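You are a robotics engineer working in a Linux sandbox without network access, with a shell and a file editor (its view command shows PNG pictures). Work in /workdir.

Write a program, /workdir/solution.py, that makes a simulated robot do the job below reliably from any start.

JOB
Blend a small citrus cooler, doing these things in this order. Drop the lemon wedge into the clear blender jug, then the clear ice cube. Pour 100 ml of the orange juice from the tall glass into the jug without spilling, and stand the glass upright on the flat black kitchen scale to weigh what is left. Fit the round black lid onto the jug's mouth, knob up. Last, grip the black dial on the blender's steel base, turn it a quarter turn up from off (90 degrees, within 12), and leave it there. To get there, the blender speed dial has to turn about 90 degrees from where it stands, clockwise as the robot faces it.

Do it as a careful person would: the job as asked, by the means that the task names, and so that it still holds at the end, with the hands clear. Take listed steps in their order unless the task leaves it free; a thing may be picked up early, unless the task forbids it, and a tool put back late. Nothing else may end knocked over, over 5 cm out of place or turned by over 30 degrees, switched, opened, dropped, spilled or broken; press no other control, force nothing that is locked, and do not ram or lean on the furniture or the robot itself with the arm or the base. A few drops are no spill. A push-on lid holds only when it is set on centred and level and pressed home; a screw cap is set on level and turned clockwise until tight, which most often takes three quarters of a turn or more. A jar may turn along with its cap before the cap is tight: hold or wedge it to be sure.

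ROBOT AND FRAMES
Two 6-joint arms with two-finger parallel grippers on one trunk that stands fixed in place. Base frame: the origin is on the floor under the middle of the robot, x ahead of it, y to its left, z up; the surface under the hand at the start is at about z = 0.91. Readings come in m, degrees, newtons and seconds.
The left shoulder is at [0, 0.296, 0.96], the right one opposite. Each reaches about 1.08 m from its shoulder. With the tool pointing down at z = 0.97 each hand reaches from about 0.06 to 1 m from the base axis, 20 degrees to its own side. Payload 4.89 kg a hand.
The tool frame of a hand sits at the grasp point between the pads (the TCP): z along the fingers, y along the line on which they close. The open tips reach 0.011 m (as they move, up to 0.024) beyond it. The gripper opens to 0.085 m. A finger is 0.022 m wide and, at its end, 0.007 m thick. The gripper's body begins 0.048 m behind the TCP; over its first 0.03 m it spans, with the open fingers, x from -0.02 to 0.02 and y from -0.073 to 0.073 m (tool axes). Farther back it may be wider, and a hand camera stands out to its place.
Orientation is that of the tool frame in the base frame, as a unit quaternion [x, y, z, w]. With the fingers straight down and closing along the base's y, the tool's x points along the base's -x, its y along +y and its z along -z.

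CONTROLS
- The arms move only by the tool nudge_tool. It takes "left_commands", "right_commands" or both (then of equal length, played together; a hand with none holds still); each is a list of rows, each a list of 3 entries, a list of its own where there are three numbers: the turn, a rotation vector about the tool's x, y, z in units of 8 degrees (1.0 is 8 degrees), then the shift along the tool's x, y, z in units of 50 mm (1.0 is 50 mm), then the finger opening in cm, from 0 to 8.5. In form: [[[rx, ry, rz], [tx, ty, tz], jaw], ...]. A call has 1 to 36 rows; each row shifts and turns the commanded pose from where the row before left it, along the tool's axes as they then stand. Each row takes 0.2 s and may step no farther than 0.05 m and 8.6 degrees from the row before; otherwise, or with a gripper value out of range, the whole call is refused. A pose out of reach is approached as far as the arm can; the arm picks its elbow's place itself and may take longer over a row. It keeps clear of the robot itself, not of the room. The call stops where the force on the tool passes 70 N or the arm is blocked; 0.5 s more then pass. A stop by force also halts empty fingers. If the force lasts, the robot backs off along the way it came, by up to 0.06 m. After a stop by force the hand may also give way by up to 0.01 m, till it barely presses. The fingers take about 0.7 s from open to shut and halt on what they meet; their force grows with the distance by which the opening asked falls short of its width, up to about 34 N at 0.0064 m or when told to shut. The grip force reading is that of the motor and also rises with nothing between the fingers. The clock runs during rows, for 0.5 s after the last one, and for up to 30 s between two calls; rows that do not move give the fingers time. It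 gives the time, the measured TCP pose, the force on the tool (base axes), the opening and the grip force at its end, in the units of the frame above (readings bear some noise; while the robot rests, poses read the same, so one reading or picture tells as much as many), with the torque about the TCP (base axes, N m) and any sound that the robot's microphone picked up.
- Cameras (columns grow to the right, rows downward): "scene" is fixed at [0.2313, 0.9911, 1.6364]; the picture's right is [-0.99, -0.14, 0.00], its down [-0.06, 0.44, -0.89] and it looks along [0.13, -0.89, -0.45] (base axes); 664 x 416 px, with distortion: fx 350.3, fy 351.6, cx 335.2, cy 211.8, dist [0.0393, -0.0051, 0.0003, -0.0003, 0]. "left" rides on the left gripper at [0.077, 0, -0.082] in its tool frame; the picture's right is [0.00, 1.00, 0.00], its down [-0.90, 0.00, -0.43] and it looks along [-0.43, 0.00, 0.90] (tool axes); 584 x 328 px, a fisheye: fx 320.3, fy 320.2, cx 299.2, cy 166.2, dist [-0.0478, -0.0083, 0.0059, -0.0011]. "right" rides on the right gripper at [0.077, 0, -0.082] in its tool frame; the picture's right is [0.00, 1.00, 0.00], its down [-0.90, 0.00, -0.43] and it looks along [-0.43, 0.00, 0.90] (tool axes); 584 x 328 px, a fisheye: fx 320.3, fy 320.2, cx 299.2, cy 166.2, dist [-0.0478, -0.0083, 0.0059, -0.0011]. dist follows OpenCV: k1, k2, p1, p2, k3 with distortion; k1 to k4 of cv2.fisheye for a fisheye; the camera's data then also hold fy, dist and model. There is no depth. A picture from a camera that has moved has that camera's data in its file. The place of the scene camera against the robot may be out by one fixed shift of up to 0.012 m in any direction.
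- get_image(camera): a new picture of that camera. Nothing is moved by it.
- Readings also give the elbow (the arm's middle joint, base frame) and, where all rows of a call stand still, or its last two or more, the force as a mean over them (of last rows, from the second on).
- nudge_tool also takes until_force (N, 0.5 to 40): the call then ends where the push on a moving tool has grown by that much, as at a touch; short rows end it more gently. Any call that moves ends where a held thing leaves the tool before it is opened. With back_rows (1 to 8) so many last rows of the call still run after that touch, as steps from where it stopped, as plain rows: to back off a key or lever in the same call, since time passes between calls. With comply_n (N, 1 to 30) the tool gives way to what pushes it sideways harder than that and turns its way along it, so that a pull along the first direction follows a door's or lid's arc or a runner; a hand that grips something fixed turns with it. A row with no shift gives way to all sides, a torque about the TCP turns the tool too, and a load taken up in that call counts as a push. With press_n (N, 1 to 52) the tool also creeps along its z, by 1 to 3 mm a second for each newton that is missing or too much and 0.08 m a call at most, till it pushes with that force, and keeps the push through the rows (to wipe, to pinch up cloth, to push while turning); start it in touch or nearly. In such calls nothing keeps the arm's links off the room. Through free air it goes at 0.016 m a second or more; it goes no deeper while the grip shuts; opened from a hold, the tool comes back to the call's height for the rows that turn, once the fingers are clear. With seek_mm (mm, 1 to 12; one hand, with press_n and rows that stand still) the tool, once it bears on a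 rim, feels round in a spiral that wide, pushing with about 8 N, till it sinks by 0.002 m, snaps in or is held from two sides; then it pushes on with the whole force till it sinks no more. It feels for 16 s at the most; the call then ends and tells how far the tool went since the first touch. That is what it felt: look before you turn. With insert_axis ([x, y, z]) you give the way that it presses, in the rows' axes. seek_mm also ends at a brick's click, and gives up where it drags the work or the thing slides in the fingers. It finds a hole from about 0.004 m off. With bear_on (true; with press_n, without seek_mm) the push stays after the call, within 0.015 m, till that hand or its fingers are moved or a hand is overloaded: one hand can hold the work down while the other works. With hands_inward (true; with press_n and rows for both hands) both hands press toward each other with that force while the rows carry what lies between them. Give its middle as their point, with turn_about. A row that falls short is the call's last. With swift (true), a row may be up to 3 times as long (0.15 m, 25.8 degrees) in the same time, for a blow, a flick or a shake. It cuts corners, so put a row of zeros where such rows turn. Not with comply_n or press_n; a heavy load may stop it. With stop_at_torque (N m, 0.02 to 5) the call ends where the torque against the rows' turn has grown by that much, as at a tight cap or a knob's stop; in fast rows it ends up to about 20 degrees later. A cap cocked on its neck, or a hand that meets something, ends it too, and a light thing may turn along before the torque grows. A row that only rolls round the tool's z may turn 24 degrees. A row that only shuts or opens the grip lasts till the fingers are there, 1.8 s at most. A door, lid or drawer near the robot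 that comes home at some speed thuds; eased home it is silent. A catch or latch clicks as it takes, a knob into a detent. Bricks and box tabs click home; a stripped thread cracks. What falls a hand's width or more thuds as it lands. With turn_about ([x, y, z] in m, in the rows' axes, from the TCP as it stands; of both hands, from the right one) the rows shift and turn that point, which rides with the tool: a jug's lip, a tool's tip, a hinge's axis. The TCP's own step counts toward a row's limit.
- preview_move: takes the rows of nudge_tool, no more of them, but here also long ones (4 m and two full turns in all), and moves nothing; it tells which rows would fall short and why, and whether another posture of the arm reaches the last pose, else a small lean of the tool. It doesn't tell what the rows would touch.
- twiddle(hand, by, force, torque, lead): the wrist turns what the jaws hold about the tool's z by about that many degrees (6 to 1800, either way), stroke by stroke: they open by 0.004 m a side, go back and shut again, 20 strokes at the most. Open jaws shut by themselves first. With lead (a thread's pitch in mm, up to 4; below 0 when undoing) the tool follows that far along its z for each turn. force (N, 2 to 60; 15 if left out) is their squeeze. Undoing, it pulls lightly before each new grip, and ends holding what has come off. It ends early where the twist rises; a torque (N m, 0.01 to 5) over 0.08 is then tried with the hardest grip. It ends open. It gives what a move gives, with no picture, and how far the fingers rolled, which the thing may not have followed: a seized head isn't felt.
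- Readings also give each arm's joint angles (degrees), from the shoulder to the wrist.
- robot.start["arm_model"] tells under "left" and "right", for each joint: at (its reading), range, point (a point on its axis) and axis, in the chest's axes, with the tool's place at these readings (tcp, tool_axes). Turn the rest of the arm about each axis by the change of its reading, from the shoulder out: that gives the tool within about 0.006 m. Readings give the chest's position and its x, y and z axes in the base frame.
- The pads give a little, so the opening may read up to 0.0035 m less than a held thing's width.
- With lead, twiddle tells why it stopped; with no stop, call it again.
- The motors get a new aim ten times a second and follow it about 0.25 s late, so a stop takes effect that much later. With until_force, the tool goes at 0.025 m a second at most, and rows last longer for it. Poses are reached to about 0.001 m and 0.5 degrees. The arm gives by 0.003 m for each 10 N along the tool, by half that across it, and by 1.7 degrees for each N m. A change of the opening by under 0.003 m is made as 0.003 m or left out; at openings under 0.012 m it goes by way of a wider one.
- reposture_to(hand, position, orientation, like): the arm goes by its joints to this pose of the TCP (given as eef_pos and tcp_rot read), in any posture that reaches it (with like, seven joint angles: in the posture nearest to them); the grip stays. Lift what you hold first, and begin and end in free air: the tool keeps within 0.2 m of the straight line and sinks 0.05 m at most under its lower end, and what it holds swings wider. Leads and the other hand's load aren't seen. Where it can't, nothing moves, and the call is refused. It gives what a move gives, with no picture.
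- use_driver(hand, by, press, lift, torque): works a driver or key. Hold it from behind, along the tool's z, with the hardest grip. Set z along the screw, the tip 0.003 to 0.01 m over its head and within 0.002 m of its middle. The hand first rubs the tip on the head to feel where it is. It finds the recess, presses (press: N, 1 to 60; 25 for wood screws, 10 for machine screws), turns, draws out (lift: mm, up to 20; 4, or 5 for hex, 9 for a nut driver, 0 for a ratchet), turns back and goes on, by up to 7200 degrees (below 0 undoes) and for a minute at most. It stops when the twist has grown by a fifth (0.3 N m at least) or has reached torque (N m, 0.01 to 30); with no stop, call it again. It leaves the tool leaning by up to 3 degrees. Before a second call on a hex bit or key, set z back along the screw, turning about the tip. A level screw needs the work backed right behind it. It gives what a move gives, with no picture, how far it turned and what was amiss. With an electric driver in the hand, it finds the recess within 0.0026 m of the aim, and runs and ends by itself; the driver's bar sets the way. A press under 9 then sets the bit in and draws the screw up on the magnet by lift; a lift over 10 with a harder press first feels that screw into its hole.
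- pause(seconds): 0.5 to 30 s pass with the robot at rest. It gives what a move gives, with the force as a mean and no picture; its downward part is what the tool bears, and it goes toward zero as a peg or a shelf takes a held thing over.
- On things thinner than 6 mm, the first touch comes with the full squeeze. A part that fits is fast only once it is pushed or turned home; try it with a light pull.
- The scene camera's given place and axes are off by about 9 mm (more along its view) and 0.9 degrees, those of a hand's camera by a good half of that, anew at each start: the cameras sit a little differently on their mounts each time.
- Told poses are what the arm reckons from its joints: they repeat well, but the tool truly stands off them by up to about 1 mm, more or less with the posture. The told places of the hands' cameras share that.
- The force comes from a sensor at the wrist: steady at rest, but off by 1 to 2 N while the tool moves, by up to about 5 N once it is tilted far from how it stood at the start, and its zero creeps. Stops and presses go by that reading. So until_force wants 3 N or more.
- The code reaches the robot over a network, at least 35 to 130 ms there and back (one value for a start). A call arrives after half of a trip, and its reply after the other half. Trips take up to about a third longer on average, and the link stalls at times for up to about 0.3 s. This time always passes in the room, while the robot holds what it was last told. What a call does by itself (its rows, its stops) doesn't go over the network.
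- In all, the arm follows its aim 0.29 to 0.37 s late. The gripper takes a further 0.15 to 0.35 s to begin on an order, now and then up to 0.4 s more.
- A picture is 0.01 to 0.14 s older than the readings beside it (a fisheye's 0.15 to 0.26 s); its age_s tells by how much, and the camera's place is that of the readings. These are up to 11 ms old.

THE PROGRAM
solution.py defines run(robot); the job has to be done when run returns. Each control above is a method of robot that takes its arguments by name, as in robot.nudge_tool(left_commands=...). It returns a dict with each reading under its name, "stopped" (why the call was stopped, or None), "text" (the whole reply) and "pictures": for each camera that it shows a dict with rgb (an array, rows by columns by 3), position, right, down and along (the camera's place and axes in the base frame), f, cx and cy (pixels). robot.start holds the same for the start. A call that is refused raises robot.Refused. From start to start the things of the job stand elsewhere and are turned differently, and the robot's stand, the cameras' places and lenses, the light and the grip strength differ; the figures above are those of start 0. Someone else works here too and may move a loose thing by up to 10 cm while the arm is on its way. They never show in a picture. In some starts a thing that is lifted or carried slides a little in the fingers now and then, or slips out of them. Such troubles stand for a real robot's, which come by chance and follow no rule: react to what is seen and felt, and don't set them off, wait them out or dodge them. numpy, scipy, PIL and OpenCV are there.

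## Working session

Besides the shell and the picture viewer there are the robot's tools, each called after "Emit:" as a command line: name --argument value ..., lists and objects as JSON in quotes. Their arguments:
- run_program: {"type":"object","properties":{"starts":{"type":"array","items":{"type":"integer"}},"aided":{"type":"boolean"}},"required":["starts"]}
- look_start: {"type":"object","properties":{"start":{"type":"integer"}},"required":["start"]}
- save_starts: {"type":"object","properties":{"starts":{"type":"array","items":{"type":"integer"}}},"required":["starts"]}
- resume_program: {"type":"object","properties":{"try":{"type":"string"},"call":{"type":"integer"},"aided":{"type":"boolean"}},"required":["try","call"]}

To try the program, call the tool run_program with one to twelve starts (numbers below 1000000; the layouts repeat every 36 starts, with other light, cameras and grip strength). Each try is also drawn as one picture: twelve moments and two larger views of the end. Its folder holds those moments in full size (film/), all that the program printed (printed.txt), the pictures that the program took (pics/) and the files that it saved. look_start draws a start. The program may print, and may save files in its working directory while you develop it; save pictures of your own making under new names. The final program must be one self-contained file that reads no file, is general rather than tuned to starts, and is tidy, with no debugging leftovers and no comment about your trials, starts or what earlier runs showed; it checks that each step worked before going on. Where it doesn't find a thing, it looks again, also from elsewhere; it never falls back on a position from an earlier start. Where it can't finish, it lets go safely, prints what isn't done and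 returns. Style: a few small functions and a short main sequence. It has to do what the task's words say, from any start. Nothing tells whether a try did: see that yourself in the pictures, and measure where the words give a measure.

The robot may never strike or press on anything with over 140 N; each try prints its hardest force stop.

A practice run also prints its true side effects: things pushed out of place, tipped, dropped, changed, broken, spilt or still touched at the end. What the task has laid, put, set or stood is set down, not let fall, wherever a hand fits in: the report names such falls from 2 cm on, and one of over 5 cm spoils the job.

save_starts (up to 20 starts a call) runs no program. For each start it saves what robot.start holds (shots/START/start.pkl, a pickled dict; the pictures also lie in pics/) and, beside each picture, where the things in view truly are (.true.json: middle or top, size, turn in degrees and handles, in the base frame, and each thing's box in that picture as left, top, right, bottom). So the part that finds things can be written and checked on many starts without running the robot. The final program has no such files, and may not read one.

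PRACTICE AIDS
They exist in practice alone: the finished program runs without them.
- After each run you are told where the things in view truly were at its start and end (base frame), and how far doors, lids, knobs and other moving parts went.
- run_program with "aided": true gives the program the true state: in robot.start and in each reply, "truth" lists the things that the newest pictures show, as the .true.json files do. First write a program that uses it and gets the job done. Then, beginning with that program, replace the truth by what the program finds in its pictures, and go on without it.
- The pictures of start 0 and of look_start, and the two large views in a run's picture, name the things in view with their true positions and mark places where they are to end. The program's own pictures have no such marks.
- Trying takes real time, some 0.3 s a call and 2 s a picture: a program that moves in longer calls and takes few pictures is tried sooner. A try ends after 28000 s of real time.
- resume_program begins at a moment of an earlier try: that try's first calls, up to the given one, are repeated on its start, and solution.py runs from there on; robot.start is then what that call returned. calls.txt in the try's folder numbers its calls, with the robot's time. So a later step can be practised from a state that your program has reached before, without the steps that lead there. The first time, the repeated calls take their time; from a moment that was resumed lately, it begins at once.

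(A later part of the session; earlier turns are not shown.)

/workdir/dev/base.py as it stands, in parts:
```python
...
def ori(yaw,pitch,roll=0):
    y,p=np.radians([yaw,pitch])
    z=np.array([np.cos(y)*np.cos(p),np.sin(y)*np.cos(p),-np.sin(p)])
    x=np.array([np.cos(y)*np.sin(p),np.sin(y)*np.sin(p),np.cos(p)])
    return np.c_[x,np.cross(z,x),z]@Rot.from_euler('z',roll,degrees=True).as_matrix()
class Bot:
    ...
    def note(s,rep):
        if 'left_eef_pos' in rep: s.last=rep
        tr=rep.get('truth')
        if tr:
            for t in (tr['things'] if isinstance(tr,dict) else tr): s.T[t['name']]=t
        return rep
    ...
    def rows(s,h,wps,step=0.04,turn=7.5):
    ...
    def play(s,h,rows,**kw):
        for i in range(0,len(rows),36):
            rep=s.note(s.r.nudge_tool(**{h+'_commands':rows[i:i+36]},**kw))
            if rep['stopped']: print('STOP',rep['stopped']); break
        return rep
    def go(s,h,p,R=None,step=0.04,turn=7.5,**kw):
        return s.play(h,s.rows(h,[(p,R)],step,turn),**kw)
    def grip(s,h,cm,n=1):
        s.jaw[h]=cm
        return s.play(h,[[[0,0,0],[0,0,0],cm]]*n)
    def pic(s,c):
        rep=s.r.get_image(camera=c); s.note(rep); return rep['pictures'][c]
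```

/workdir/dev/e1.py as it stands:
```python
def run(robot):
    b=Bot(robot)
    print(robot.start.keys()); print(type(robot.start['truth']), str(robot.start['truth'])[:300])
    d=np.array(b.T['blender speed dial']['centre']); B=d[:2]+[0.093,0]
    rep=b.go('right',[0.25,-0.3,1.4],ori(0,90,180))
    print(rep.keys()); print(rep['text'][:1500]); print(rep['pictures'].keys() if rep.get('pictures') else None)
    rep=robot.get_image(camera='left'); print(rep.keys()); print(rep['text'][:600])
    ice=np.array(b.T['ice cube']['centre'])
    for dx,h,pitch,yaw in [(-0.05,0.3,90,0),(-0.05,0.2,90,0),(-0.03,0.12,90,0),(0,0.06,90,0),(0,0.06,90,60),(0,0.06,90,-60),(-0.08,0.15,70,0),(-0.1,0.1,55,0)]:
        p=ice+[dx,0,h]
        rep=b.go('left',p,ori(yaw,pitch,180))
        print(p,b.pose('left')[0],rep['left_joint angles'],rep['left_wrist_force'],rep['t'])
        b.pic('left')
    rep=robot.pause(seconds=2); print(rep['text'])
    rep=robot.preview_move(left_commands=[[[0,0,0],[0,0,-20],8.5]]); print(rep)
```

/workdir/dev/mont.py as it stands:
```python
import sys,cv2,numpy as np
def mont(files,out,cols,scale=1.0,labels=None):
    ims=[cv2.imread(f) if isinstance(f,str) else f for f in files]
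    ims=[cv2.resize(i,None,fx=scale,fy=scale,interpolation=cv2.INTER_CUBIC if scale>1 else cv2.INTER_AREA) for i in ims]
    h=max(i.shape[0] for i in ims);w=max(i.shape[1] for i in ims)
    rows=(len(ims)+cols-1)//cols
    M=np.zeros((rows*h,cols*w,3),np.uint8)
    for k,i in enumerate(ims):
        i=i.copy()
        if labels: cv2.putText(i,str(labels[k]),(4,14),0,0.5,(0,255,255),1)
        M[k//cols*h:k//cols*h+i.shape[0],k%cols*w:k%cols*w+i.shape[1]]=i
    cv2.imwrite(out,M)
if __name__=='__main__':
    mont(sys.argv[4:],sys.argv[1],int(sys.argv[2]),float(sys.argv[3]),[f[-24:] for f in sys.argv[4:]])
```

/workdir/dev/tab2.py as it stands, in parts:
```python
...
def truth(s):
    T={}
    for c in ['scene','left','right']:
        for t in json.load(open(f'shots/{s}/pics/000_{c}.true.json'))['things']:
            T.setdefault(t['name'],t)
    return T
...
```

```bash
cd /workdir; ls runs/004_start5 runs/004_start5/*/; cat runs/004_start5/calls.txt | cut -c1-200; cut -c1-400 runs/004_start5/printed.txt | head -90
```

```text
runs/004_start5:
calls.txt
film
film.png
pics
printed.txt
solution.py

runs/004_start5/film/:
00_0s.png
01_0s.png
02_5s.png
03_5s.png
04_5s.png
05_10s.png
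06_10s.png
07_17s.png
08_17s.png
09_17s.png
10_21s.png
11_21s.png

runs/004_start5/pics/:
000_left.json
000_left.png
000_right.json
000_right.png
000_scene.json
000_scene.png
002_left.json
002_left.png
004_left.json
004_left.png
007_left.json
007_left.png
009_left.json
009_left.png
011_left.json
011_left.png
014_left.json
014_left.png
016_left.json
016_left.png
019_left.json
019_left.png
021_left.json
021_left.png
1 1.7 s nudge_tool
2 1.8 s get_image
3 3.9 s nudge_tool
4 4.0 s get_image
5 5.2 s nudge_tool
6 5.3 s get_image
7 6.6 s nudge_tool
8 6.7 s get_image
9 7.8 s nudge_tool
10 7.9 s get_image
11 10.4 s nudge_tool
12 10.5 s get_image
13 14.6 s nudge_tool
14 14.7 s get_image
15 17.2 s nudge_tool
16 17.3 s get_image
17 18.6 s nudge_tool
18 18.7 s get_image
19 21.3 s pause
20 21.4 s preview_move
dict_keys(['stopped', 'text', 't', 'left_eef_pos', 'left_tcp_rot', 'left_wrist_force', 'left_ft_torque', 'left_finger_gap', 'left_grasp_force', 'left_joint angles', 'left_elbow', 'right_eef_pos', 'right_tcp_rot', 'right_wrist_force', 'right_ft_torque', 'right_finger_gap', 'right_grasp_force', 'right_joint angles', 'right_elbow', 'chest position', 'chest axes', 'truth', 'pictures', 'arm_model'])
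<class 'list'> [{'name': 'lemon wedge', 'centre': [0.368, -0.086, 0.918], 'corners': [[0.375, -0.115, 0.911], [0.369, -0.055, 0.911], [0.354, -0.052, 0.911], [0.361, -0.122, 0.911]], 'top_z': 0.935}, {'name': 'blender jug', 'centre': [0.55, -0.005, 1.163], 'size': [0.19, 0.136, 0.205], 'yaw': -90.0, 'tilt': 0, 'fo
dict_keys(['stopped', 'text', 't', 'left_eef_pos', 'left_tcp_rot', 'left_wrist_force', 'left_ft_torque', 'left_finger_gap', 'left_grasp_force', 'left_joint angles', 'left_elbow', 'right_eef_pos', 'right_tcp_rot', 'right_wrist_force', 'right_ft_torque', 'right_finger_gap', 'right_grasp_force', 'right_joint angles', 'right_elbow', "right joints allow a turn about the tool's z of", 'chest position', 
t: 1.7
left_eef_pos: [0.3608, 0.1432, 1.4754]
left_tcp_rot: [0.0, 1.0, 0.0, 0.0]
left_wrist_force: [0.3, 0.0, 0.0]
left_ft_torque: [-0.01, 0.02, 0.0]
left_finger_gap: 0.0852
left_grasp_force: 0.1
left_joint angles: [23.5, 13.4, 0.0, 15.2, 28.6, 90.0, 23.5]
left_elbow: [0.1471, 0.374, 1.3729]
right_eef_pos: [0.2501, -0.3004, 1.4002]
right_tcp_rot: [0.001, 1.0, 0.002, 0.0]
right_wrist_force: [0.1, -0.3, 1.3]
right_ft_torque: [0.05, 0.02, 0.03]
right_finger_gap: 0.0852
right_grasp_force: 0.2
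right_joint angles: [-4.8, -24.6, 0.0, 65.6, 40.9, 89.8, -4.7]
right_elbow: [-0.1162, -0.3979, 1.346]
right joints allow a turn about the tool's z of: [180.0, -170.0]
chest position: [0.0003, -0.0002, 0.9601]
chest axes: [[1.0, -0.0001, -0.0001], [0.0001, 1.0, 0.0], [0.0001, 0.0, 1.0]]
None
dict_keys(['stopped', 'text', 'taken', 'truth', 'pictures'])
taken
[0.335 0.11  1.222] [0.3345 0.1108 1.2223] [29.5, -12.2, 0.0, 89.1, 76.7, 90.0, 29.5] [-0.2, -0.1, 0.3] 3.9
[0.335 0.11  1.122] [0.335  0.1094 1.1216] [29.6, -13.5, 0.0, 104.9, 91.3, 90.0, 29.6] [-0.1, -0.4, 0.3] 5.2
[0.355 0.11  1.042] [0.3552 0.1098 1.0424] [28.1, -10.1, 0.0, 114.1, 104.2, 89.9, 28.1] [-0.5, -0.1, 0.4] 6.6
[0.385 0.11  0.982] [0.3854 0.1106 0.9818] [26.4, -3.7, 0.0, 117.8, 113.8, 90.3, 26.3] [-0.4, 0.3, 0.5] 7.8
[0.385 0.11  0.982] [0.3848 0.1094 0.9822] [26.2, -3.9, 0.0, 118.0, 114.0, 89.6, 86.3] [0.5, 0.2, 0.2] 10.4
[0.385 0.11  0.982] [0.3847 0.1096 0.9818] [26.5, -4.1, 0.0, 118.3, 114.6, 90.2, -33.4] [0.0, 0.1, 0.1] 14.6
[0.305 0.11  1.072] [0.3052 0.1103 1.0724] [39.7, -21.7, 0.0, 123.7, 117.6, 102.4, 37.9] [-1.0, -0.3, 0.0] 17.2
[0.285 0.11  1.022] [0.2847 0.1097 1.0222] [50.0, -20.2, 0.0, 137.5, 141.8, 116.2, 44.4] [-1.6, -0.6, 1.7] 18.6
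t: 21.3
left_eef_pos: [0.2847, 0.1096, 1.0221]
left_tcp_rot: [-0.001, 0.953, -0.001, 0.301]
left_wrist_force: [-1.6, -1.2, 1.4]
left_mean force: [-1.57, -1.04, 1.51]
left_ft_torque: [0.15, -0.07, 0.05]
left_finger_gap: 0.0852
left_grasp_force: 0.0
left_joint angles: [50.0, -20.2, 0.0, 137.5, 141.7, 116.1, 44.4]
left_elbow: [-0.0399, 0.5279, 1.359]
right_eef_pos: [0.2505, -0.3001, 1.4002]
right_tcp_rot: [0.001, 1.0, 0.0, -0.001]
right_wrist_force: [0.1, -0.6, 0.9]
right_mean force: [0.08, -0.81, 0.85]
right_ft_torque: [0.1, -0.02, 0.02]
right_finger_gap: 0.0852
right_grasp_force: 0.0
right_joint angles: [-4.3, -24.5, 0.0, 65.6, 41.0, 90.1, -4.3]
right_elbow: [-0.115, -0.4, 1.347]
chest position: [0.0002, -0.0002, 0.9601]
chest axes: [[1.0, 0.0, 0.0], [0.0, 1.0, 0.0], [0.0, 0.0, 1.0]]
{'stopped': None, 'text': "left hand would fall short: row 1 (row 1: the arm would meet the robot's body; short by 0.731 m and 0.0 degrees; no clear posture reaches the last pose from here)", 'left hand would fall short': "row 1 (row 1: the arm would meet the robot's body; short by 0.731 m and 0.0 degrees; no clear posture reaches the last pose from here)", 'truth': [{'name': 'lemon wedge', 'centr
```

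View /workdir/runs/004_start5/film.png

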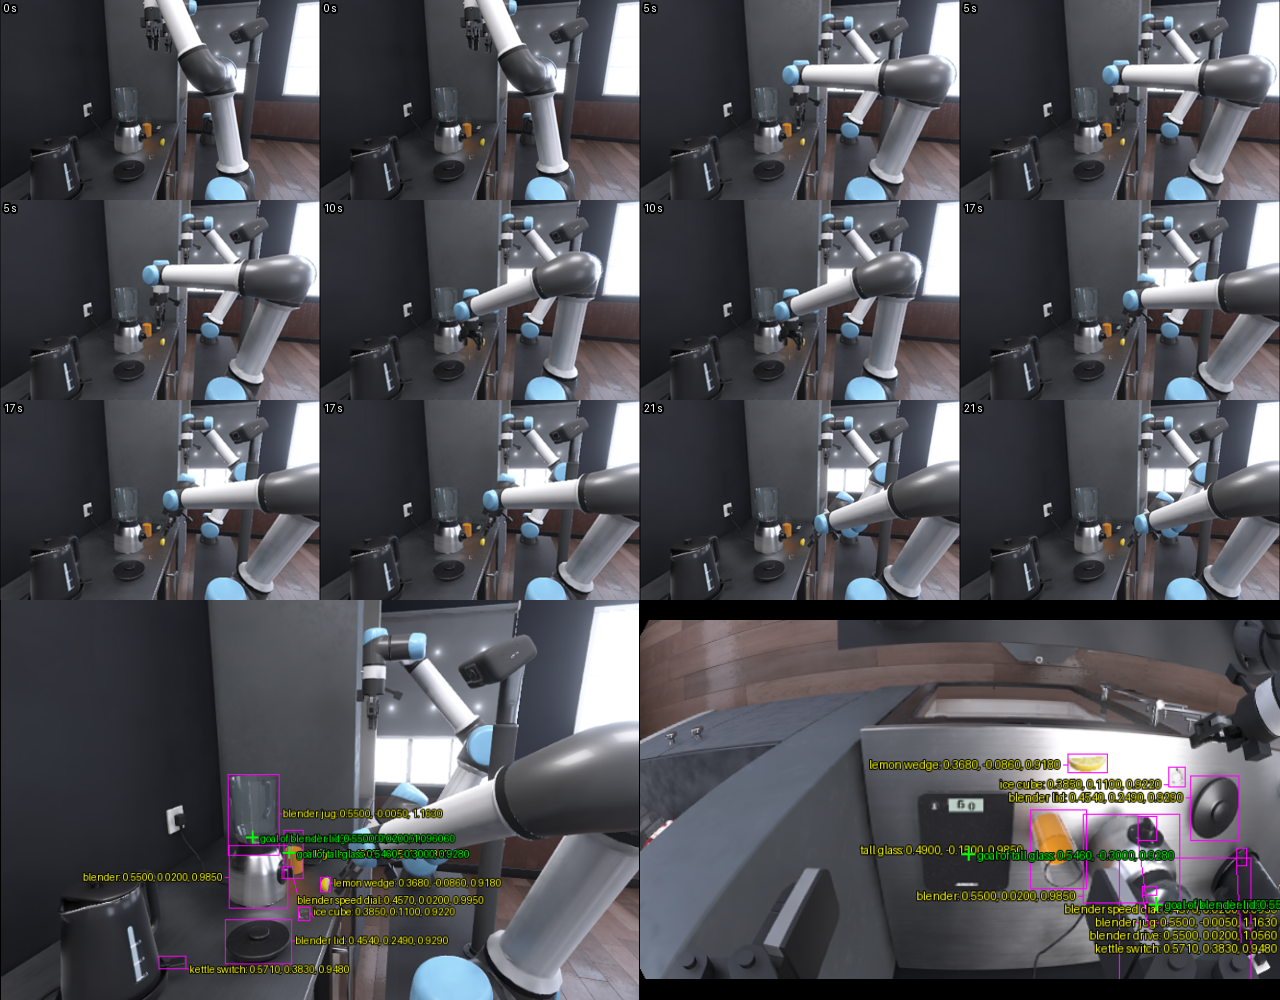

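```bash
cd /workdir; python3 dev/mont.py dev/v.png 3 1.0 runs/004_start5/pics/0{02,04,07,09,11,14,16,19,21}_left.png
```

```text
(no output)
```

View /workdir/dev/v.png

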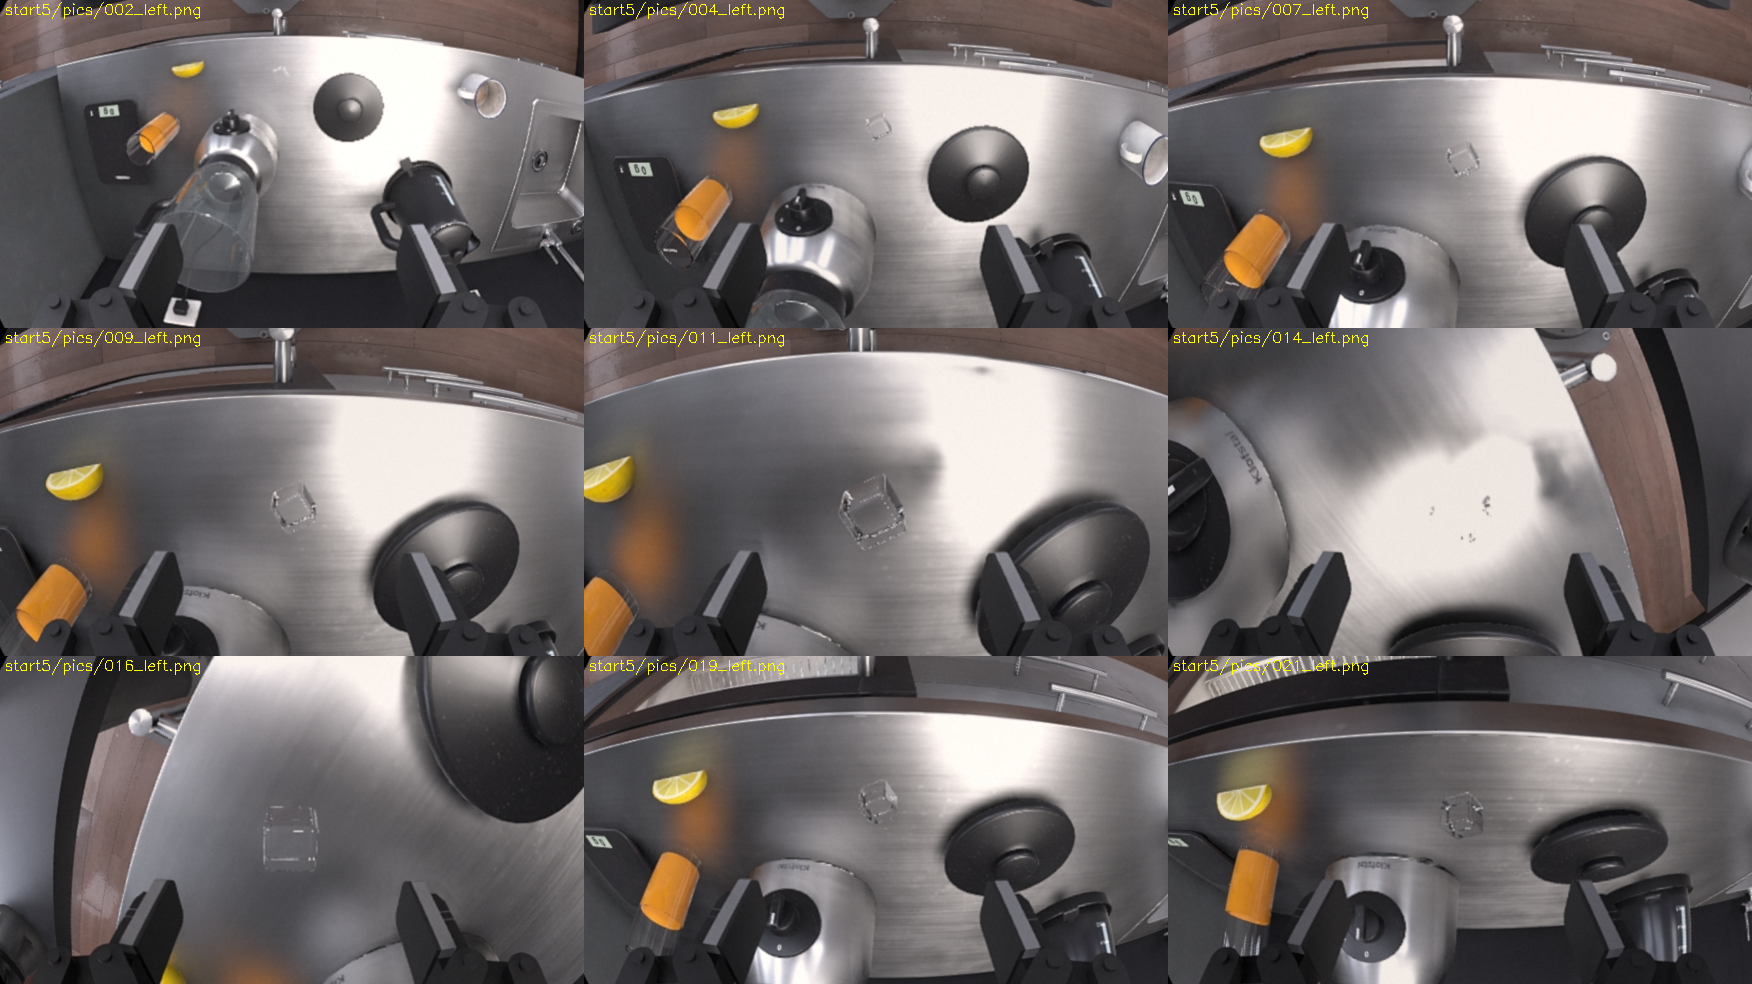

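```bash
cd /workdir; cat > dev/cam.py <<'E'
import numpy as np,cv2,json,pickle
def load(png):
    c=json.load(open(png[:-4]+'.json'))
    c={k:(np.array(v) if isinstance(v,list) else v) for k,v in c.items()}
    c['rgb']=cv2.imread(png)[:,:,::-1].copy(); return c
def project(c,P):
    q=(np.asarray(P,float)-c['position'])@np.c_[c['right'],c['down'],c['along']]
    k=c['dist']
    if c['model']=='fisheye':
        r=np.hypot(q[...,0],q[...,1])+1e-12; t=np.arctan2(r,q[...,2])
        s=t*(1+k[0]*t**2+k[1]*t**4+k[2]*t**6+k[3]*t**8)/r
        s=np.where(t<1.4,s,1e3/r)
        x,y=q[...,0]*s,q[...,1]*s
    else:
        z=np.maximum(q[...,2],1e-3); a,b=q[...,0]/z,q[...,1]/z; r2=np.minimum(a*a+b*b,4)
        s=1+k[0]*r2+k[1]*r2**2+k[4]*r2**3
        x=a*s+2*k[2]*a*b+k[3]*(r2+2*a*a); y=b*s+k[2]*(r2+2*b*b)+2*k[3]*a*b
    return np.stack([c['cx']+c['f']*x,c['cy']+c['fy']*y],-1)
def rays(c,uv):
    uv=np.asarray(uv,float); K=np.array([[c['f'],0,c['cx']],[0,c['fy'],c['cy']],[0,0,1]])
    f=cv2.fisheye.undistortPoints if c['model']=='fisheye' else cv2.undistortPoints
    n=f(uv.reshape(-1,1,2),K,np.array(c['dist'],float)).reshape(uv.shape)
    d=n[...,:1]*c['right']+n[...,1:]*c['down']+c['along']
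    return d/np.linalg.norm(d,axis=-1,keepdims=True)
def onplane(c,uv,z):
    d=rays(c,uv); return c['position']+d*((z-c['position'][2])/d[...,2:])
def ortho(c,xs,ys,z,img=None):
    X,Y=np.meshgrid(xs,ys,indexing='ij'); uv=project(c,np.stack([X,Y,np.full_like(X,z)],-1)).astype(np.float32)
    return cv2.remap(c['rgb'] if img is None else img,uv[...,0],uv[...,1],cv2.INTER_LINEAR)
E
cat > dev/o.py <<'E'
import sys;sys.path.insert(0,'dev')
from cam import *; from tab2 import truth
xs=np.arange(-0.35,0.45,0.001); ys=np.arange(-0.6,0.75,0.001)
A=[]
for s in range(36):
    T=truth(s); B=np.array(T['blender speed dial']['centre'][:2])+[0.093,0]
    for h in ['left','right']:
        c=load(f'shots/{s}/pics/000_{h}.png')
        if c['position'][2]<1.5: continue
        o=ortho(c,xs+B[0],ys+B[1],0.91).astype(np.float16); o[o.sum(-1)==0]=np.nan; A.append(o)
S=np.zeros(A[0].shape);N=np.zeros(A[0].shape)
for a in A: S+=np.nan_to_num(a);N+=np.isfinite(a)
o=(S/np.maximum(N,1)).astype(np.uint8)[:,:,::-1].copy()
for x in np.arange(-0.3,0.45,0.1):
    i=int(round((x-xs[0])*1000)); o[i,::4]=(0,255,0); cv2.putText(o,f'{x:.1f}',(0,i),0,0.5,(0,255,255))
for y in np.arange(-0.5,0.75,0.1):
    i=int(round((y-ys[0])*1000)); o[::4,i]=(0,255,0); cv2.putText(o,f'{y:.1f}',(i,14),0,0.5,(0,255,255))
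cv2.imwrite('dev/v.png',o)
print(truth(18).keys()); 
for k in ['kettle','enamel mug','kettle base','kettle switch','blender speed dial']: print(truth(18)[k])
print(truth(24)['blender cord'],truth(24)['blender plug'])
E
python3 dev/o.py
```

```text
dict_keys(['lemon wedge', 'blender jug', 'ice cube', 'tall glass', 'kitchen scale pan', 'blender lid', 'blender speed dial', 'kettle lid', 'kettle switch', 'blender drive', 'kettle', 'blender', 'enamel mug', 'kettle base'])
{'name': 'kettle', 'centre': [0.718, 0.407, 1.024], 'size': [0.219, 0.156, 0.196], 'yaw': -90.0, 'tilt': 0, 'foot_top_z': [0.926, 1.122], 'handles': [[0.718, 0.313, 1.039]], 'box': [304, 204, 351, 265]}
{'name': 'enamel mug', 'centre': [0.45, 0.535, 0.95], 'size': [0.118, 0.086, 0.08], 'yaw': -90.0, 'tilt': 0, 'foot_top_z': [0.91, 0.99], 'handles': [[0.45, 0.478, 0.961]]}
{'name': 'kettle base', 'centre': [0.718, 0.438, 0.921], 'size': [0.179, 0.179, 0.023], 'yaw': -90.0, 'tilt': 0, 'foot_top_z': [0.91, 0.933], 'box': [300, 255, 352, 272]}
{'name': 'kettle switch', 'centre': [0.621, 0.383, 0.948], 'handles': [[0.617, 0.38, 0.952]], 'moves': 'turns', 'axis': [0.5, -0.87, 0.0], 'pivot': [0.655, 0.402, 0.948], 'now': 0.0, 'shut_open': [0.0, 14.0], 'box': [306, 259, 317, 265]}
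{'name': 'blender speed dial', 'centre': [0.507, 0.02, 0.995], 'handles': [[0.508, 0.02, 0.995]], 'moves': 'turns', 'axis': [1.0, 0.0, -0.06], 'pivot': [0.519, 0.02, 0.994], 'now': 0.0, 'shut_open': [0.0, 120.0], 'box': [346, 281, 359, 296]}
{'name': 'blender cord', 'centre': [0.78, -0.08, 0.949], 'corners': [[0.907, -0.148, 1.044], [0.636, 0.02, 0.928], [0.634, 0.0, 0.921], [0.906, -0.15, 1.05]], 'top_z': 1.05, 'box': [167, 235, 238, 295]} {'name': 'blender plug', 'centre': [0.917, -0.15, 1.08], 'size': [0.036, 0.04, 0.043], 'yaw': -90.0, 'tilt': 90, 'foot_top_z': [1.06, 1.1], 'box': [160, 218, 172, 236]}
```

View /workdir/dev/v.png

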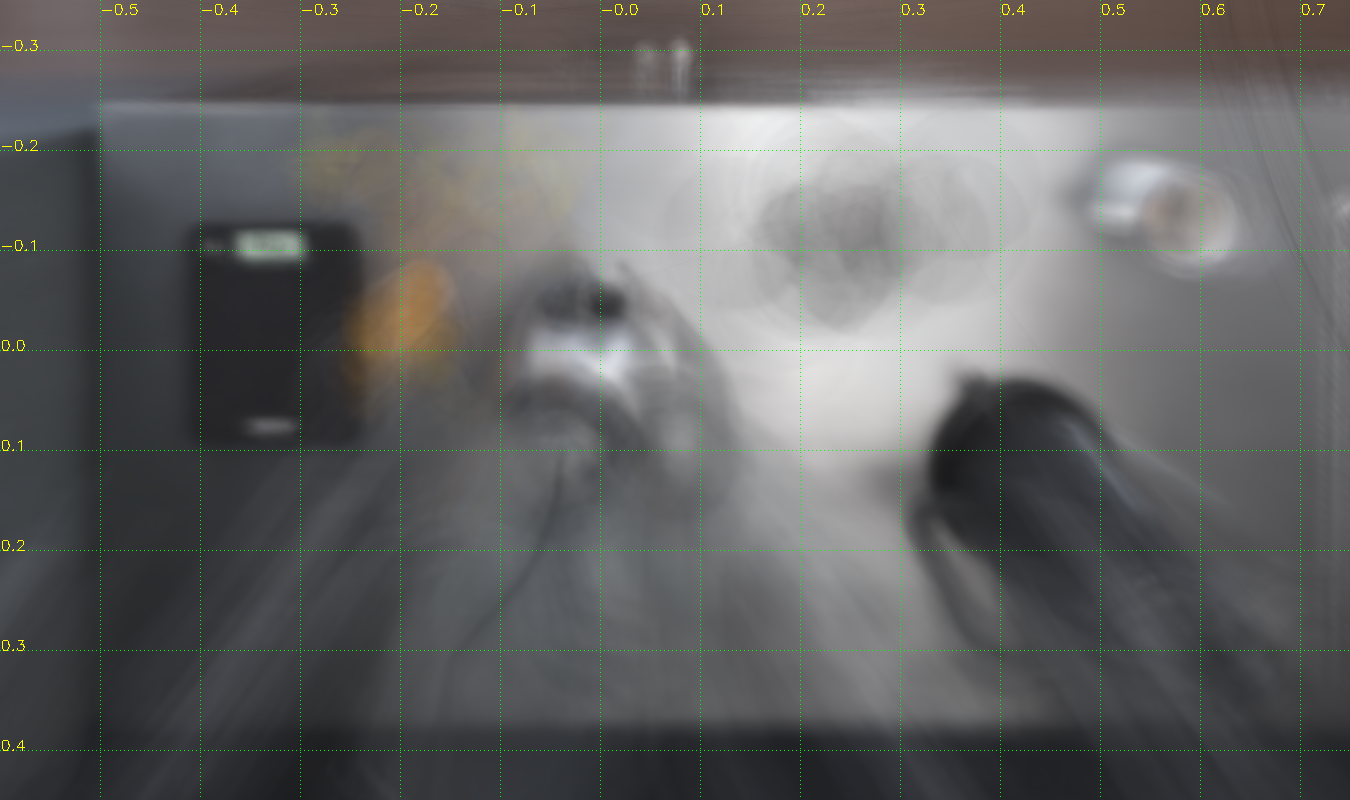

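```bash
cd /workdir; cat > dev/e2.py <<'E'
def brief(rep,h='right'):
    print(rep['t'],rep['stopped'],'p',rep[h+'_eef_pos'],'F',rep.get(h+'_mean force',rep[h+'_wrist_force']),'T',rep[h+'_ft_torque'],'gap',rep[h+'_finger_gap'],rep[h+'_grasp_force'],'q',rep[h+'_joint angles'],[ (k,v) for k,v in rep.items() if 'sound' in k or 'hear' in k])
def run(robot):
    b=Bot(robot)
    d=np.array(b.T['blender speed dial']['centre']); B=d[:2]+[0.093,0]
    G=np.array(b.T['tall glass']['centre'])
    b.go('left',[0.3,0.3,1.35],ori(-30,80,180))
    b.go('right',[0.25,-0.25,1.3],ori(0,90,180))
    R=ori(0,0,0)
    try:
        rep=b.note(robot.reposture_to(hand='right',position=[0.33,-0.2,1.25],orientation=Rot.from_matrix(R).as_quat().tolist(),like=[45,-10,0,110,10,-135,0]))
    except robot.Refused as e:
        print('refused',e); return
    print(rep['text'])
    brief(b.go('right',[G[0]-0.12,G[1],1.10],R)); b.pic('right')
    brief(b.go('right',[G[0]-0.12,G[1],1.0],R)); b.pic('right')
    brief(b.go('right',[G[0]-0.06,G[1],1.0],R)); b.pic('right')
    brief(b.go('right',[G[0],G[1],1.0],R,step=0.02)); b.pic('right')
    for k in range(2): brief(b.note(robot.pause(seconds=3)))
    brief(b.grip('right',0)); b.pic('right')
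    brief(b.go('right',[G[0],G[1],1.03],R,step=0.01))
    for k in range(3): brief(b.note(robot.pause(seconds=3)))
    b.pic('right'); print(b.T['tall glass'])
    brief(b.go('right',[G[0]-0.05,G[1]-0.02,1.05],R,step=0.02))
    brief(b.go('right',[G[0]-0.05,G[1]-0.02,1.27],R,step=0.02))
    for k in range(2): brief(b.note(robot.pause(seconds=3)))
    b.pic('right'); b.pic('scene'); b.pic('left'); print(b.T['tall glass'])
E
cat dev/base.py dev/e2.py > solution.py
```

```text
(no output)
```

Emit:
run_program --starts '[5]' --aided true

```text
start 5: the program ran to its end; ended at 48 s after 27 calls; force stops 0; side effects: highball is still touched; picture: runs/005_start5/film.png
truly, at the start (base frame, m): lemon wedge middle [0.368, -0.086, 0.918]; blender jug middle [0.55, -0.005, 1.163], turned -90.0 degrees; ice cube middle [0.385, 0.11, 0.922], turned -62.0 degrees; tall glass middle [0.49, -0.15, 0.985], turned -90.0 degrees; kitchen scale pan top [0.546, -0.3, 0.928], turned -90.0 degrees; blender lid middle [0.454, 0.249, 0.929], turned 107.0 degrees; blender speed dial middle [0.457, 0.02, 0.995], turned to 0.0 degrees (shut 0.0, open 120.0)
truly, at the end (base frame, m): lemon wedge middle [0.368, -0.086, 0.918]; blender jug middle [0.55, -0.005, 1.163], turned -90.0 degrees; ice cube middle [0.385, 0.11, 0.922], turned -62.0 degrees; tall glass middle [0.44, -0.17, 1.256], turned -90.0 degrees; kitchen scale pan top [0.546, -0.3, 0.928], turned -90.0 degrees; blender lid middle [0.454, 0.249, 0.929], turned 107.0 degrees; blender speed dial middle [0.457, 0.02, 0.995], turned to 0.0 degrees (shut 0.0, open 120.0); blender middle [0.55, 0.02, 0.985], turned -90.0 degrees; kitchen scale middle [0.528, -0.3, 0.919], turned -90.0 degrees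; kitchen scale tare button middle [0.442, -0.355, 0.929], slid to -0.0 (shut 0.0, open 0.002)
truly, parts that move: blender speed dial turns from 0 (shut) to 120 (open) degrees: 0 at the start, 0 to 0 on the way, 0 at the end; kitchen scale tare button slides from 0 (shut) to 2 (open) mm: -0 at the start, -0 to -0 on the way, -0 at the end
, 0.0], [0.0, 1.0, 0.0], [0.0, 0.0, 1.0]]
10.7 None p [0.3704, -0.1514, 1.0996] F [-1.1, -3.3, 6.2] T [-0.02, 0.88, 0.53] gap 0.0852 0.0 q [46.9, -14.9, 0.0, 130.9, 26.5, -137.1, -0.6] []
12.1 None p [0.3695, -0.1497, 1.0003] F [-0.7, -2.8, 6.6] T [0.0, 0.96, 0.45] gap 0.0852 0.1 q [47.4, -3.3, 0.0, 139.8, 46.7, -137.6, 0.1] []
13.3 None p [0.4303, -0.1491, 1.0] F [-0.9, -2.4, 6.5] T [-0.01, 0.93, 0.39] gap 0.0852 0.1 q [37.9, -0.3, 0.0, 137.0, 46.7, -127.6, 0.2] []
14.7 None p [0.4905, -0.15, 0.9994] F [-0.9, -2.5, 6.8] T [-0.04, 0.98, 0.4] gap 0.0852 0.0 q [30.9, 4.1, 0.0, 132.6, 46.7, -120.6, -0.4] []
18.4 None p [0.4905, -0.15, 0.9993] F [-1.05, -2.63, 6.81] T [-0.04, 0.98, 0.38] gap 0.0852 0.1 q [30.9, 4.1, 0.0, 132.6, 46.8, -120.6, -0.3] []
22.0 None p [0.4905, -0.15, 0.9994] F [-1.04, -2.64, 6.76] T [-0.04, 0.97, 0.43] gap 0.0852 0.1 q [30.9, 4.1, 0.0, 132.6, 46.7, -120.6, -0.3] []
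24.1 None p [0.4907, -0.1501, 0.9994] F [-0.69, -2.69, 6.9] T [0.02, 0.84, 0.43] gap 0.0624 38.5 q [30.8, 4.0, 0.0, 132.5, 46.4, -120.5, -0.2] []
25.7 None p [0.4897, -0.1501, 1.03] F [-1.1, -2.8, 1.3] T [-0.02, 0.88, 0.44] gap 0.0624 38.8 q [31.3, 0.4, 0.0, 130.1, 40.4, -121.5, -0.2] []
29.3 None p [0.4896, -0.1501, 1.0298] F [-1.07, -2.64, 1.18] T [-0.01, 0.88, 0.43] gap 0.0624 38.5 q [31.3, 0.4, 0.0, 130.1, 40.4, -121.5, -0.2] []
32.9 None p [0.4896, -0.1501, 1.0298] F [-1.09, -2.57, 1.17] T [-0.02, 0.87, 0.41] gap 0.0624 38.8 q [31.3, 0.4, 0.0, 130.1, 40.4, -121.5, -0.2] []
36.5 None p [0.4896, -0.1501, 1.0298] F [-1.17, -2.56, 1.15] T [-0.02, 0.86, 0.37] gap 0.0624 39.0 q [31.3, 0.4, 0.0, 130.1, 40.4, -121.5, -0.2] []
{'name': 'tall glass', 'centre': [0.489, -0.15, 1.016], 'size': [0.064, 0.062, 0.15], 'yaw': -90.0, 'tilt': 0, 'foot_top_z': [0.94, 1.091]}
37.9 None p [0.4398, -0.17, 1.0504] F [-0.8, -2.7, 1.3] T [-0.01, 0.9, 0.43] gap 0.0624 39.3 q [33.2, -8.8, 0.0, 134.8, 36.3, -123.3, 0.2] []
40.8 None p [0.4401, -0.1703, 1.2706] F [-0.8, -2.6, 1.4] T [-0.03, 0.89, 0.41] gap 0.0624 38.5 q [33.1, -19.3, 0.0, 107.9, -1.3, -123.0, -0.2] []
44.4 None p [0.44, -0.1702, 1.2705] F [-0.73, -2.58, 1.33] T [-0.02, 0.87, 0.41] gap 0.0624 38.5 q [33.1, -19.3, 0.0, 108.0, -1.2, -123.0, -0.2] []
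48.0 None p [0.44, -0.1702, 1.2704] F [-0.71, -2.57, 1.34] T [-0.02, 0.92, 0.41] gap 0.0624 38.5 q [33.1, -19.3, 0.0, 108.0, -1.2, -123.0, -0.2] []
{'name': 'tall glass', 'centre': [0.44, -0.17, 1.256], 'size': [0.064, 0.062, 0.15], 'yaw': -90.0, 'tilt': 0, 'foot_top_z': [1.181, 1.331]}
```

```bash
cd /workdir; head -22 runs/005_start5/printed.txt; cat runs/005_start5/calls.txt | tr '\n' ';'; ls runs/005_start5/pics/*.png; python3 dev/mont.py dev/v.png 3 1.0 $(ls runs/005_start5/pics/*.png | tail -9)
```

```text
t: 9.1
left_eef_pos: [0.3001, 0.2996, 1.3499]
left_tcp_rot: [0.257, 0.962, -0.024, 0.083]
left_wrist_force: [-0.5, -0.4, 0.6]
left_ft_torque: [0.07, -0.05, 0.0]
left_finger_gap: 0.0852
left_grasp_force: 0.1
left_joint angles: [-10.3, -30.8, 0.0, 81.2, 57.8, 83.5, -39.7]
left_elbow: [-0.1531, 0.3739, 1.3251]
right_eef_pos: [0.33, -0.1997, 1.25]
right_tcp_rot: [0.708, 0.0, 0.706, -0.002]
right_wrist_force: [-1.1, -2.2, 6.2]
right_ft_torque: [0.0, 0.9, 0.35]
right_finger_gap: 0.0852
right_grasp_force: 0.1
right_joint angles: [45.5, -30.3, 0.0, 116.9, -3.6, -135.3, 0.2]
right_elbow: [-0.0961, -0.568, 1.3271]
chest position: [0.0002, -0.0002, 0.9601]
chest axes: [[1.0, 0.0, 0.0], [0.0, 1.0, 0.0], [0.0, 0.0, 1.0]]
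10.7 None p [0.3704, -0.1514, 1.0996] F [-1.1, -3.3, 6.2] T [-0.02, 0.88, 0.53] gap 0.0852 0.0 q [46.9, -14.9, 0.0, 130.9, 26.5, -137.1, -0.6] []
12.1 None p [0.3695, -0.1497, 1.0003] F [-0.7, -2.8, 6.6] T [0.0, 0.96, 0.45] gap 0.0852 0.1 q [47.4, -3.3, 0.0, 139.8, 46.7, -137.6, 0.1] []
13.3 None p [0.4303, -0.1491, 1.0] F [-0.9, -2.4, 6.5] T [-0.01, 0.93, 0.39] gap 0.0852 0.1 q [37.9, -0.3, 0.0, 137.0, 46.7, -127.6, 0.2] []
1 1.9 s nudge_tool;2 3.8 s nudge_tool;3 9.1 s reposture_to;4 10.7 s nudge_tool;5 10.8 s get_image;6 12.1 s nudge_tool;7 12.2 s get_image;8 13.3 s nudge_tool;9 13.4 s get_image;10 14.7 s nudge_tool;11 14.8 s get_image;12 18.4 s pause;13 22.0 s pause;14 24.1 s nudge_tool;15 24.2 s get_image;16 25.7 s nudge_tool;17 29.3 s pause;18 32.9 s pause;19 36.5 s pause;20 36.6 s get_image;21 37.9 s nudge_tool;22 40.8 s nudge_tool;23 44.4 s pause;24 48.0 s pause;25 48.1 s get_image;26 48.2 s get_image;27 48.3 s get_image;runs/005_start5/pics/000_left.png
runs/005_start5/pics/000_right.png
runs/005_start5/pics/000_scene.png
runs/005_start5/pics/006_right.png
runs/005_start5/pics/008_right.png
runs/005_start5/pics/010_right.png
runs/005_start5/pics/013_right.png
runs/005_start5/pics/018_right.png
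runs/005_start5/pics/025_right.png
runs/005_start5/pics/031_right.png
runs/005_start5/pics/032_scene.png
runs/005_start5/pics/033_left.png
```

View /workdir/dev/v.png

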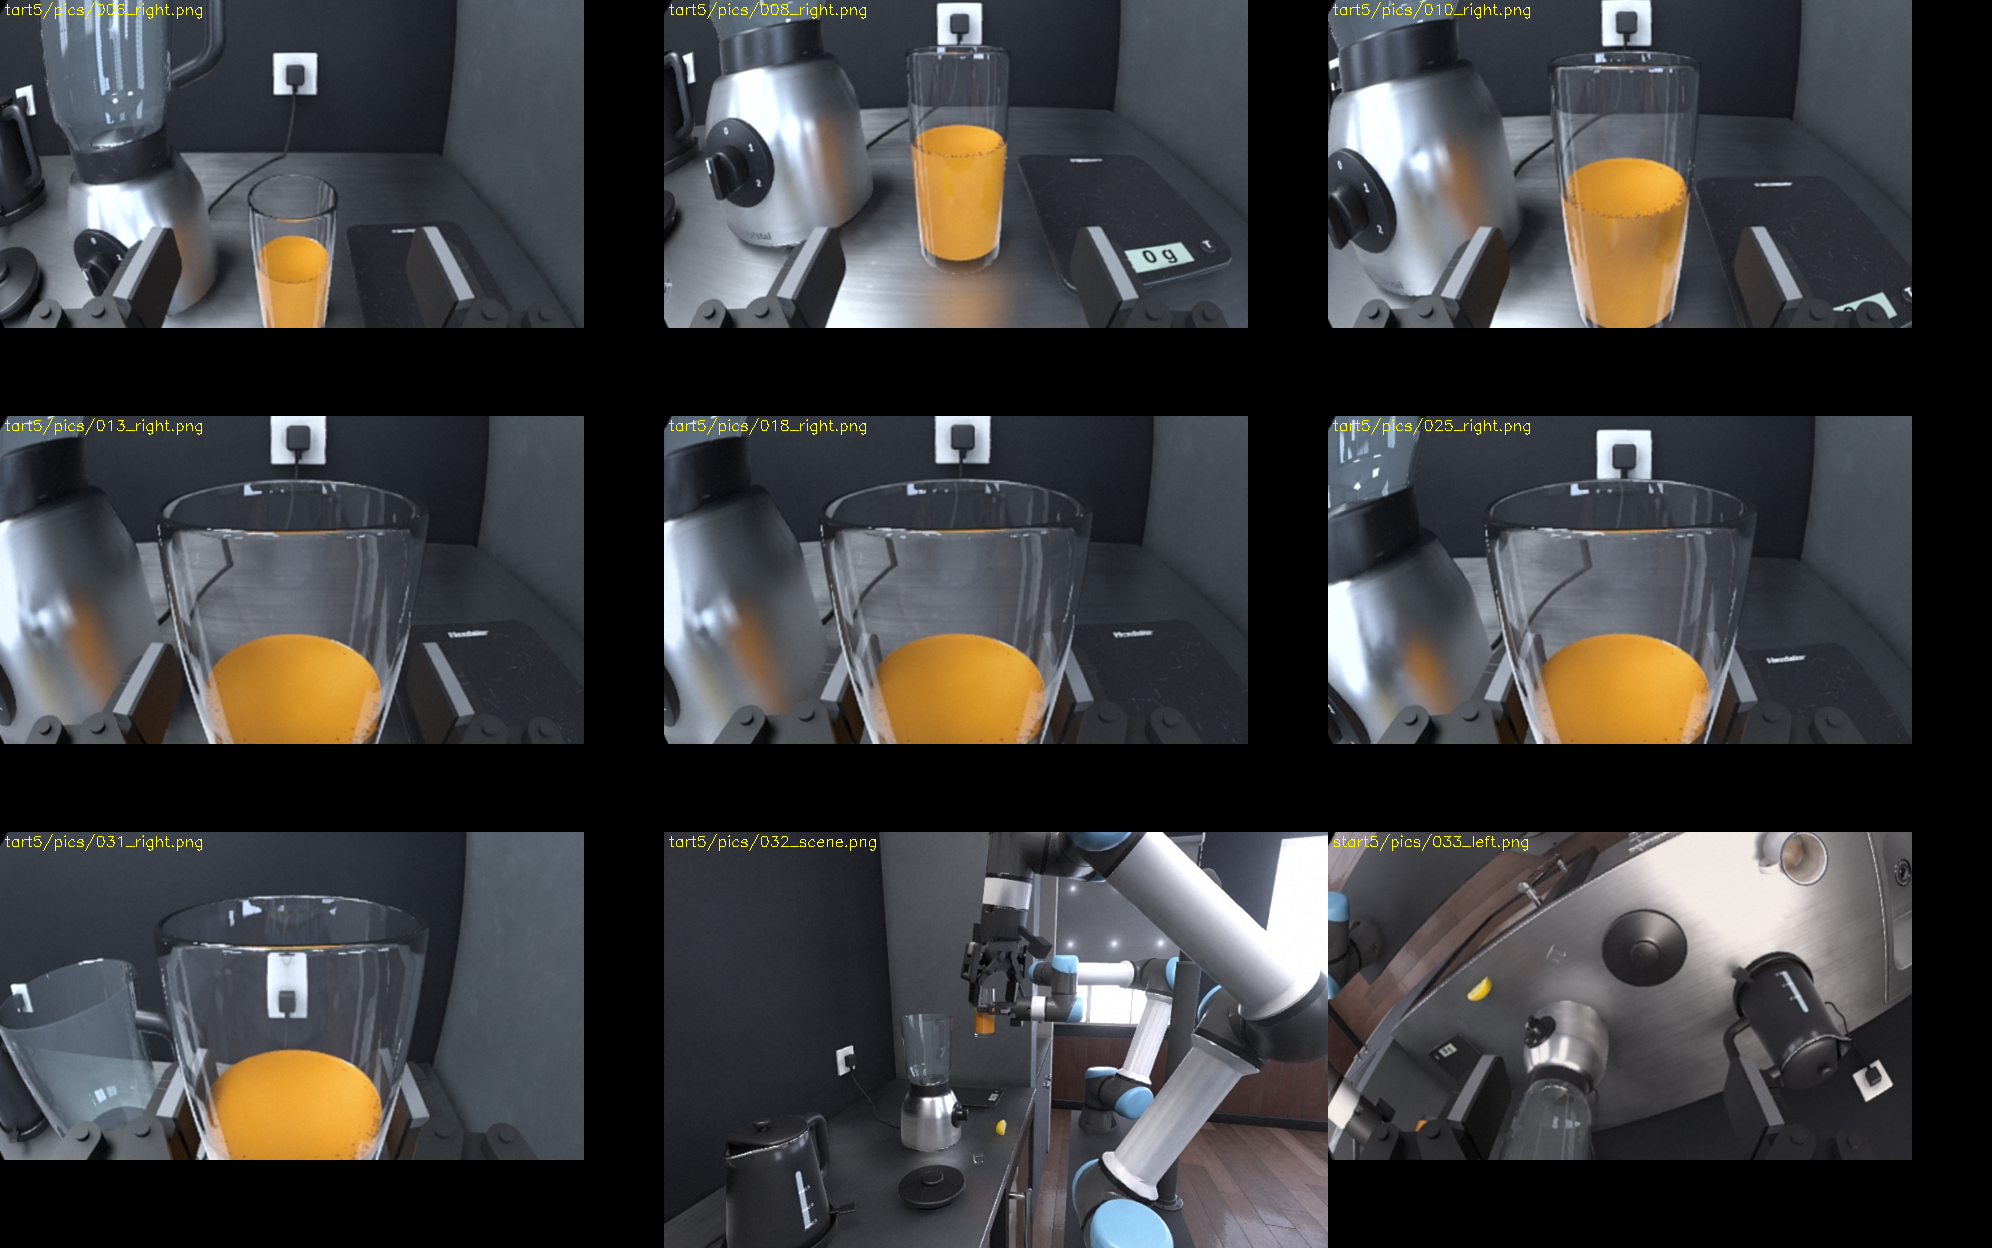

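```bash
cd /workdir; cat > dev/e3.py <<'E'
def brief(rep,h='right'):
    print(rep['t'],rep['stopped'],'p',rep[h+'_eef_pos'],'F',rep.get(h+'_mean force',rep[h+'_wrist_force']),'T',rep[h+'_ft_torque'],'gap',rep[h+'_finger_gap'],'q',rep[h+'_joint angles'],[ (k,v) for k,v in rep.items() if 'sound' in k or 'hear' in k])
def run(robot):
    b=Bot(robot); b.jaw['right']=0
    B=np.array([0.55,0.02]); yaw=55
    u=np.array([np.cos(np.radians(yaw-90)),np.sin(np.radians(yaw-90)),0])
    def pose(th):
        R=ori(yaw,0,th)
        inside=np.interp(th,[0,30,55],[-0.04,-0.005,0.03])
        lip=np.r_[B,1.265+np.interp(th,[0,55,75],[0.06,0.04,0.03])]-u*(0.066-inside)
        return lip-R@[0.06,0.032,0],R
    def tilt(a,c,rate):
        n=int(np.ceil(abs(c-a)/rate))
        return b.play('right',b.rows('right',[pose(t) for t in np.linspace(a,c,n+1)[1:]]))
    b.go('left',[0.4,0.3,1.42],ori(-90,50,180))
    brief(b.go('right',[0.38,-0.1,1.27],ori(yaw,0,0),step=0.02,turn=5))
    brief(b.go('right',*pose(0),step=0.02,turn=5))
    brief(b.note(robot.pause(seconds=3))); b.pic('right')
    tilt(0,40,4); brief(b.note(robot.pause(seconds=3)))
    for th in [60,65,69,72,75]:
        tilt(40,th-8,4); tilt(th-8,th,1)
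        print('tilt',th, np.degrees(np.arccos(b.pose('right')[1][2,0])))
        b.pic('right')
        for k in range(3): brief(b.note(robot.pause(seconds=1)))
        if th==69: b.pic('left'); b.pic('scene')
        tilt(th,40,4); print('back'); brief(b.note(robot.pause(seconds=3)))
    tilt(40,0,4); brief(b.note(robot.pause(seconds=3))); b.pic('right'); print(b.T['tall glass'],b.T['blender jug'])
E
cat dev/base.py dev/e3.py > solution.py
```

```text
(no output)
```

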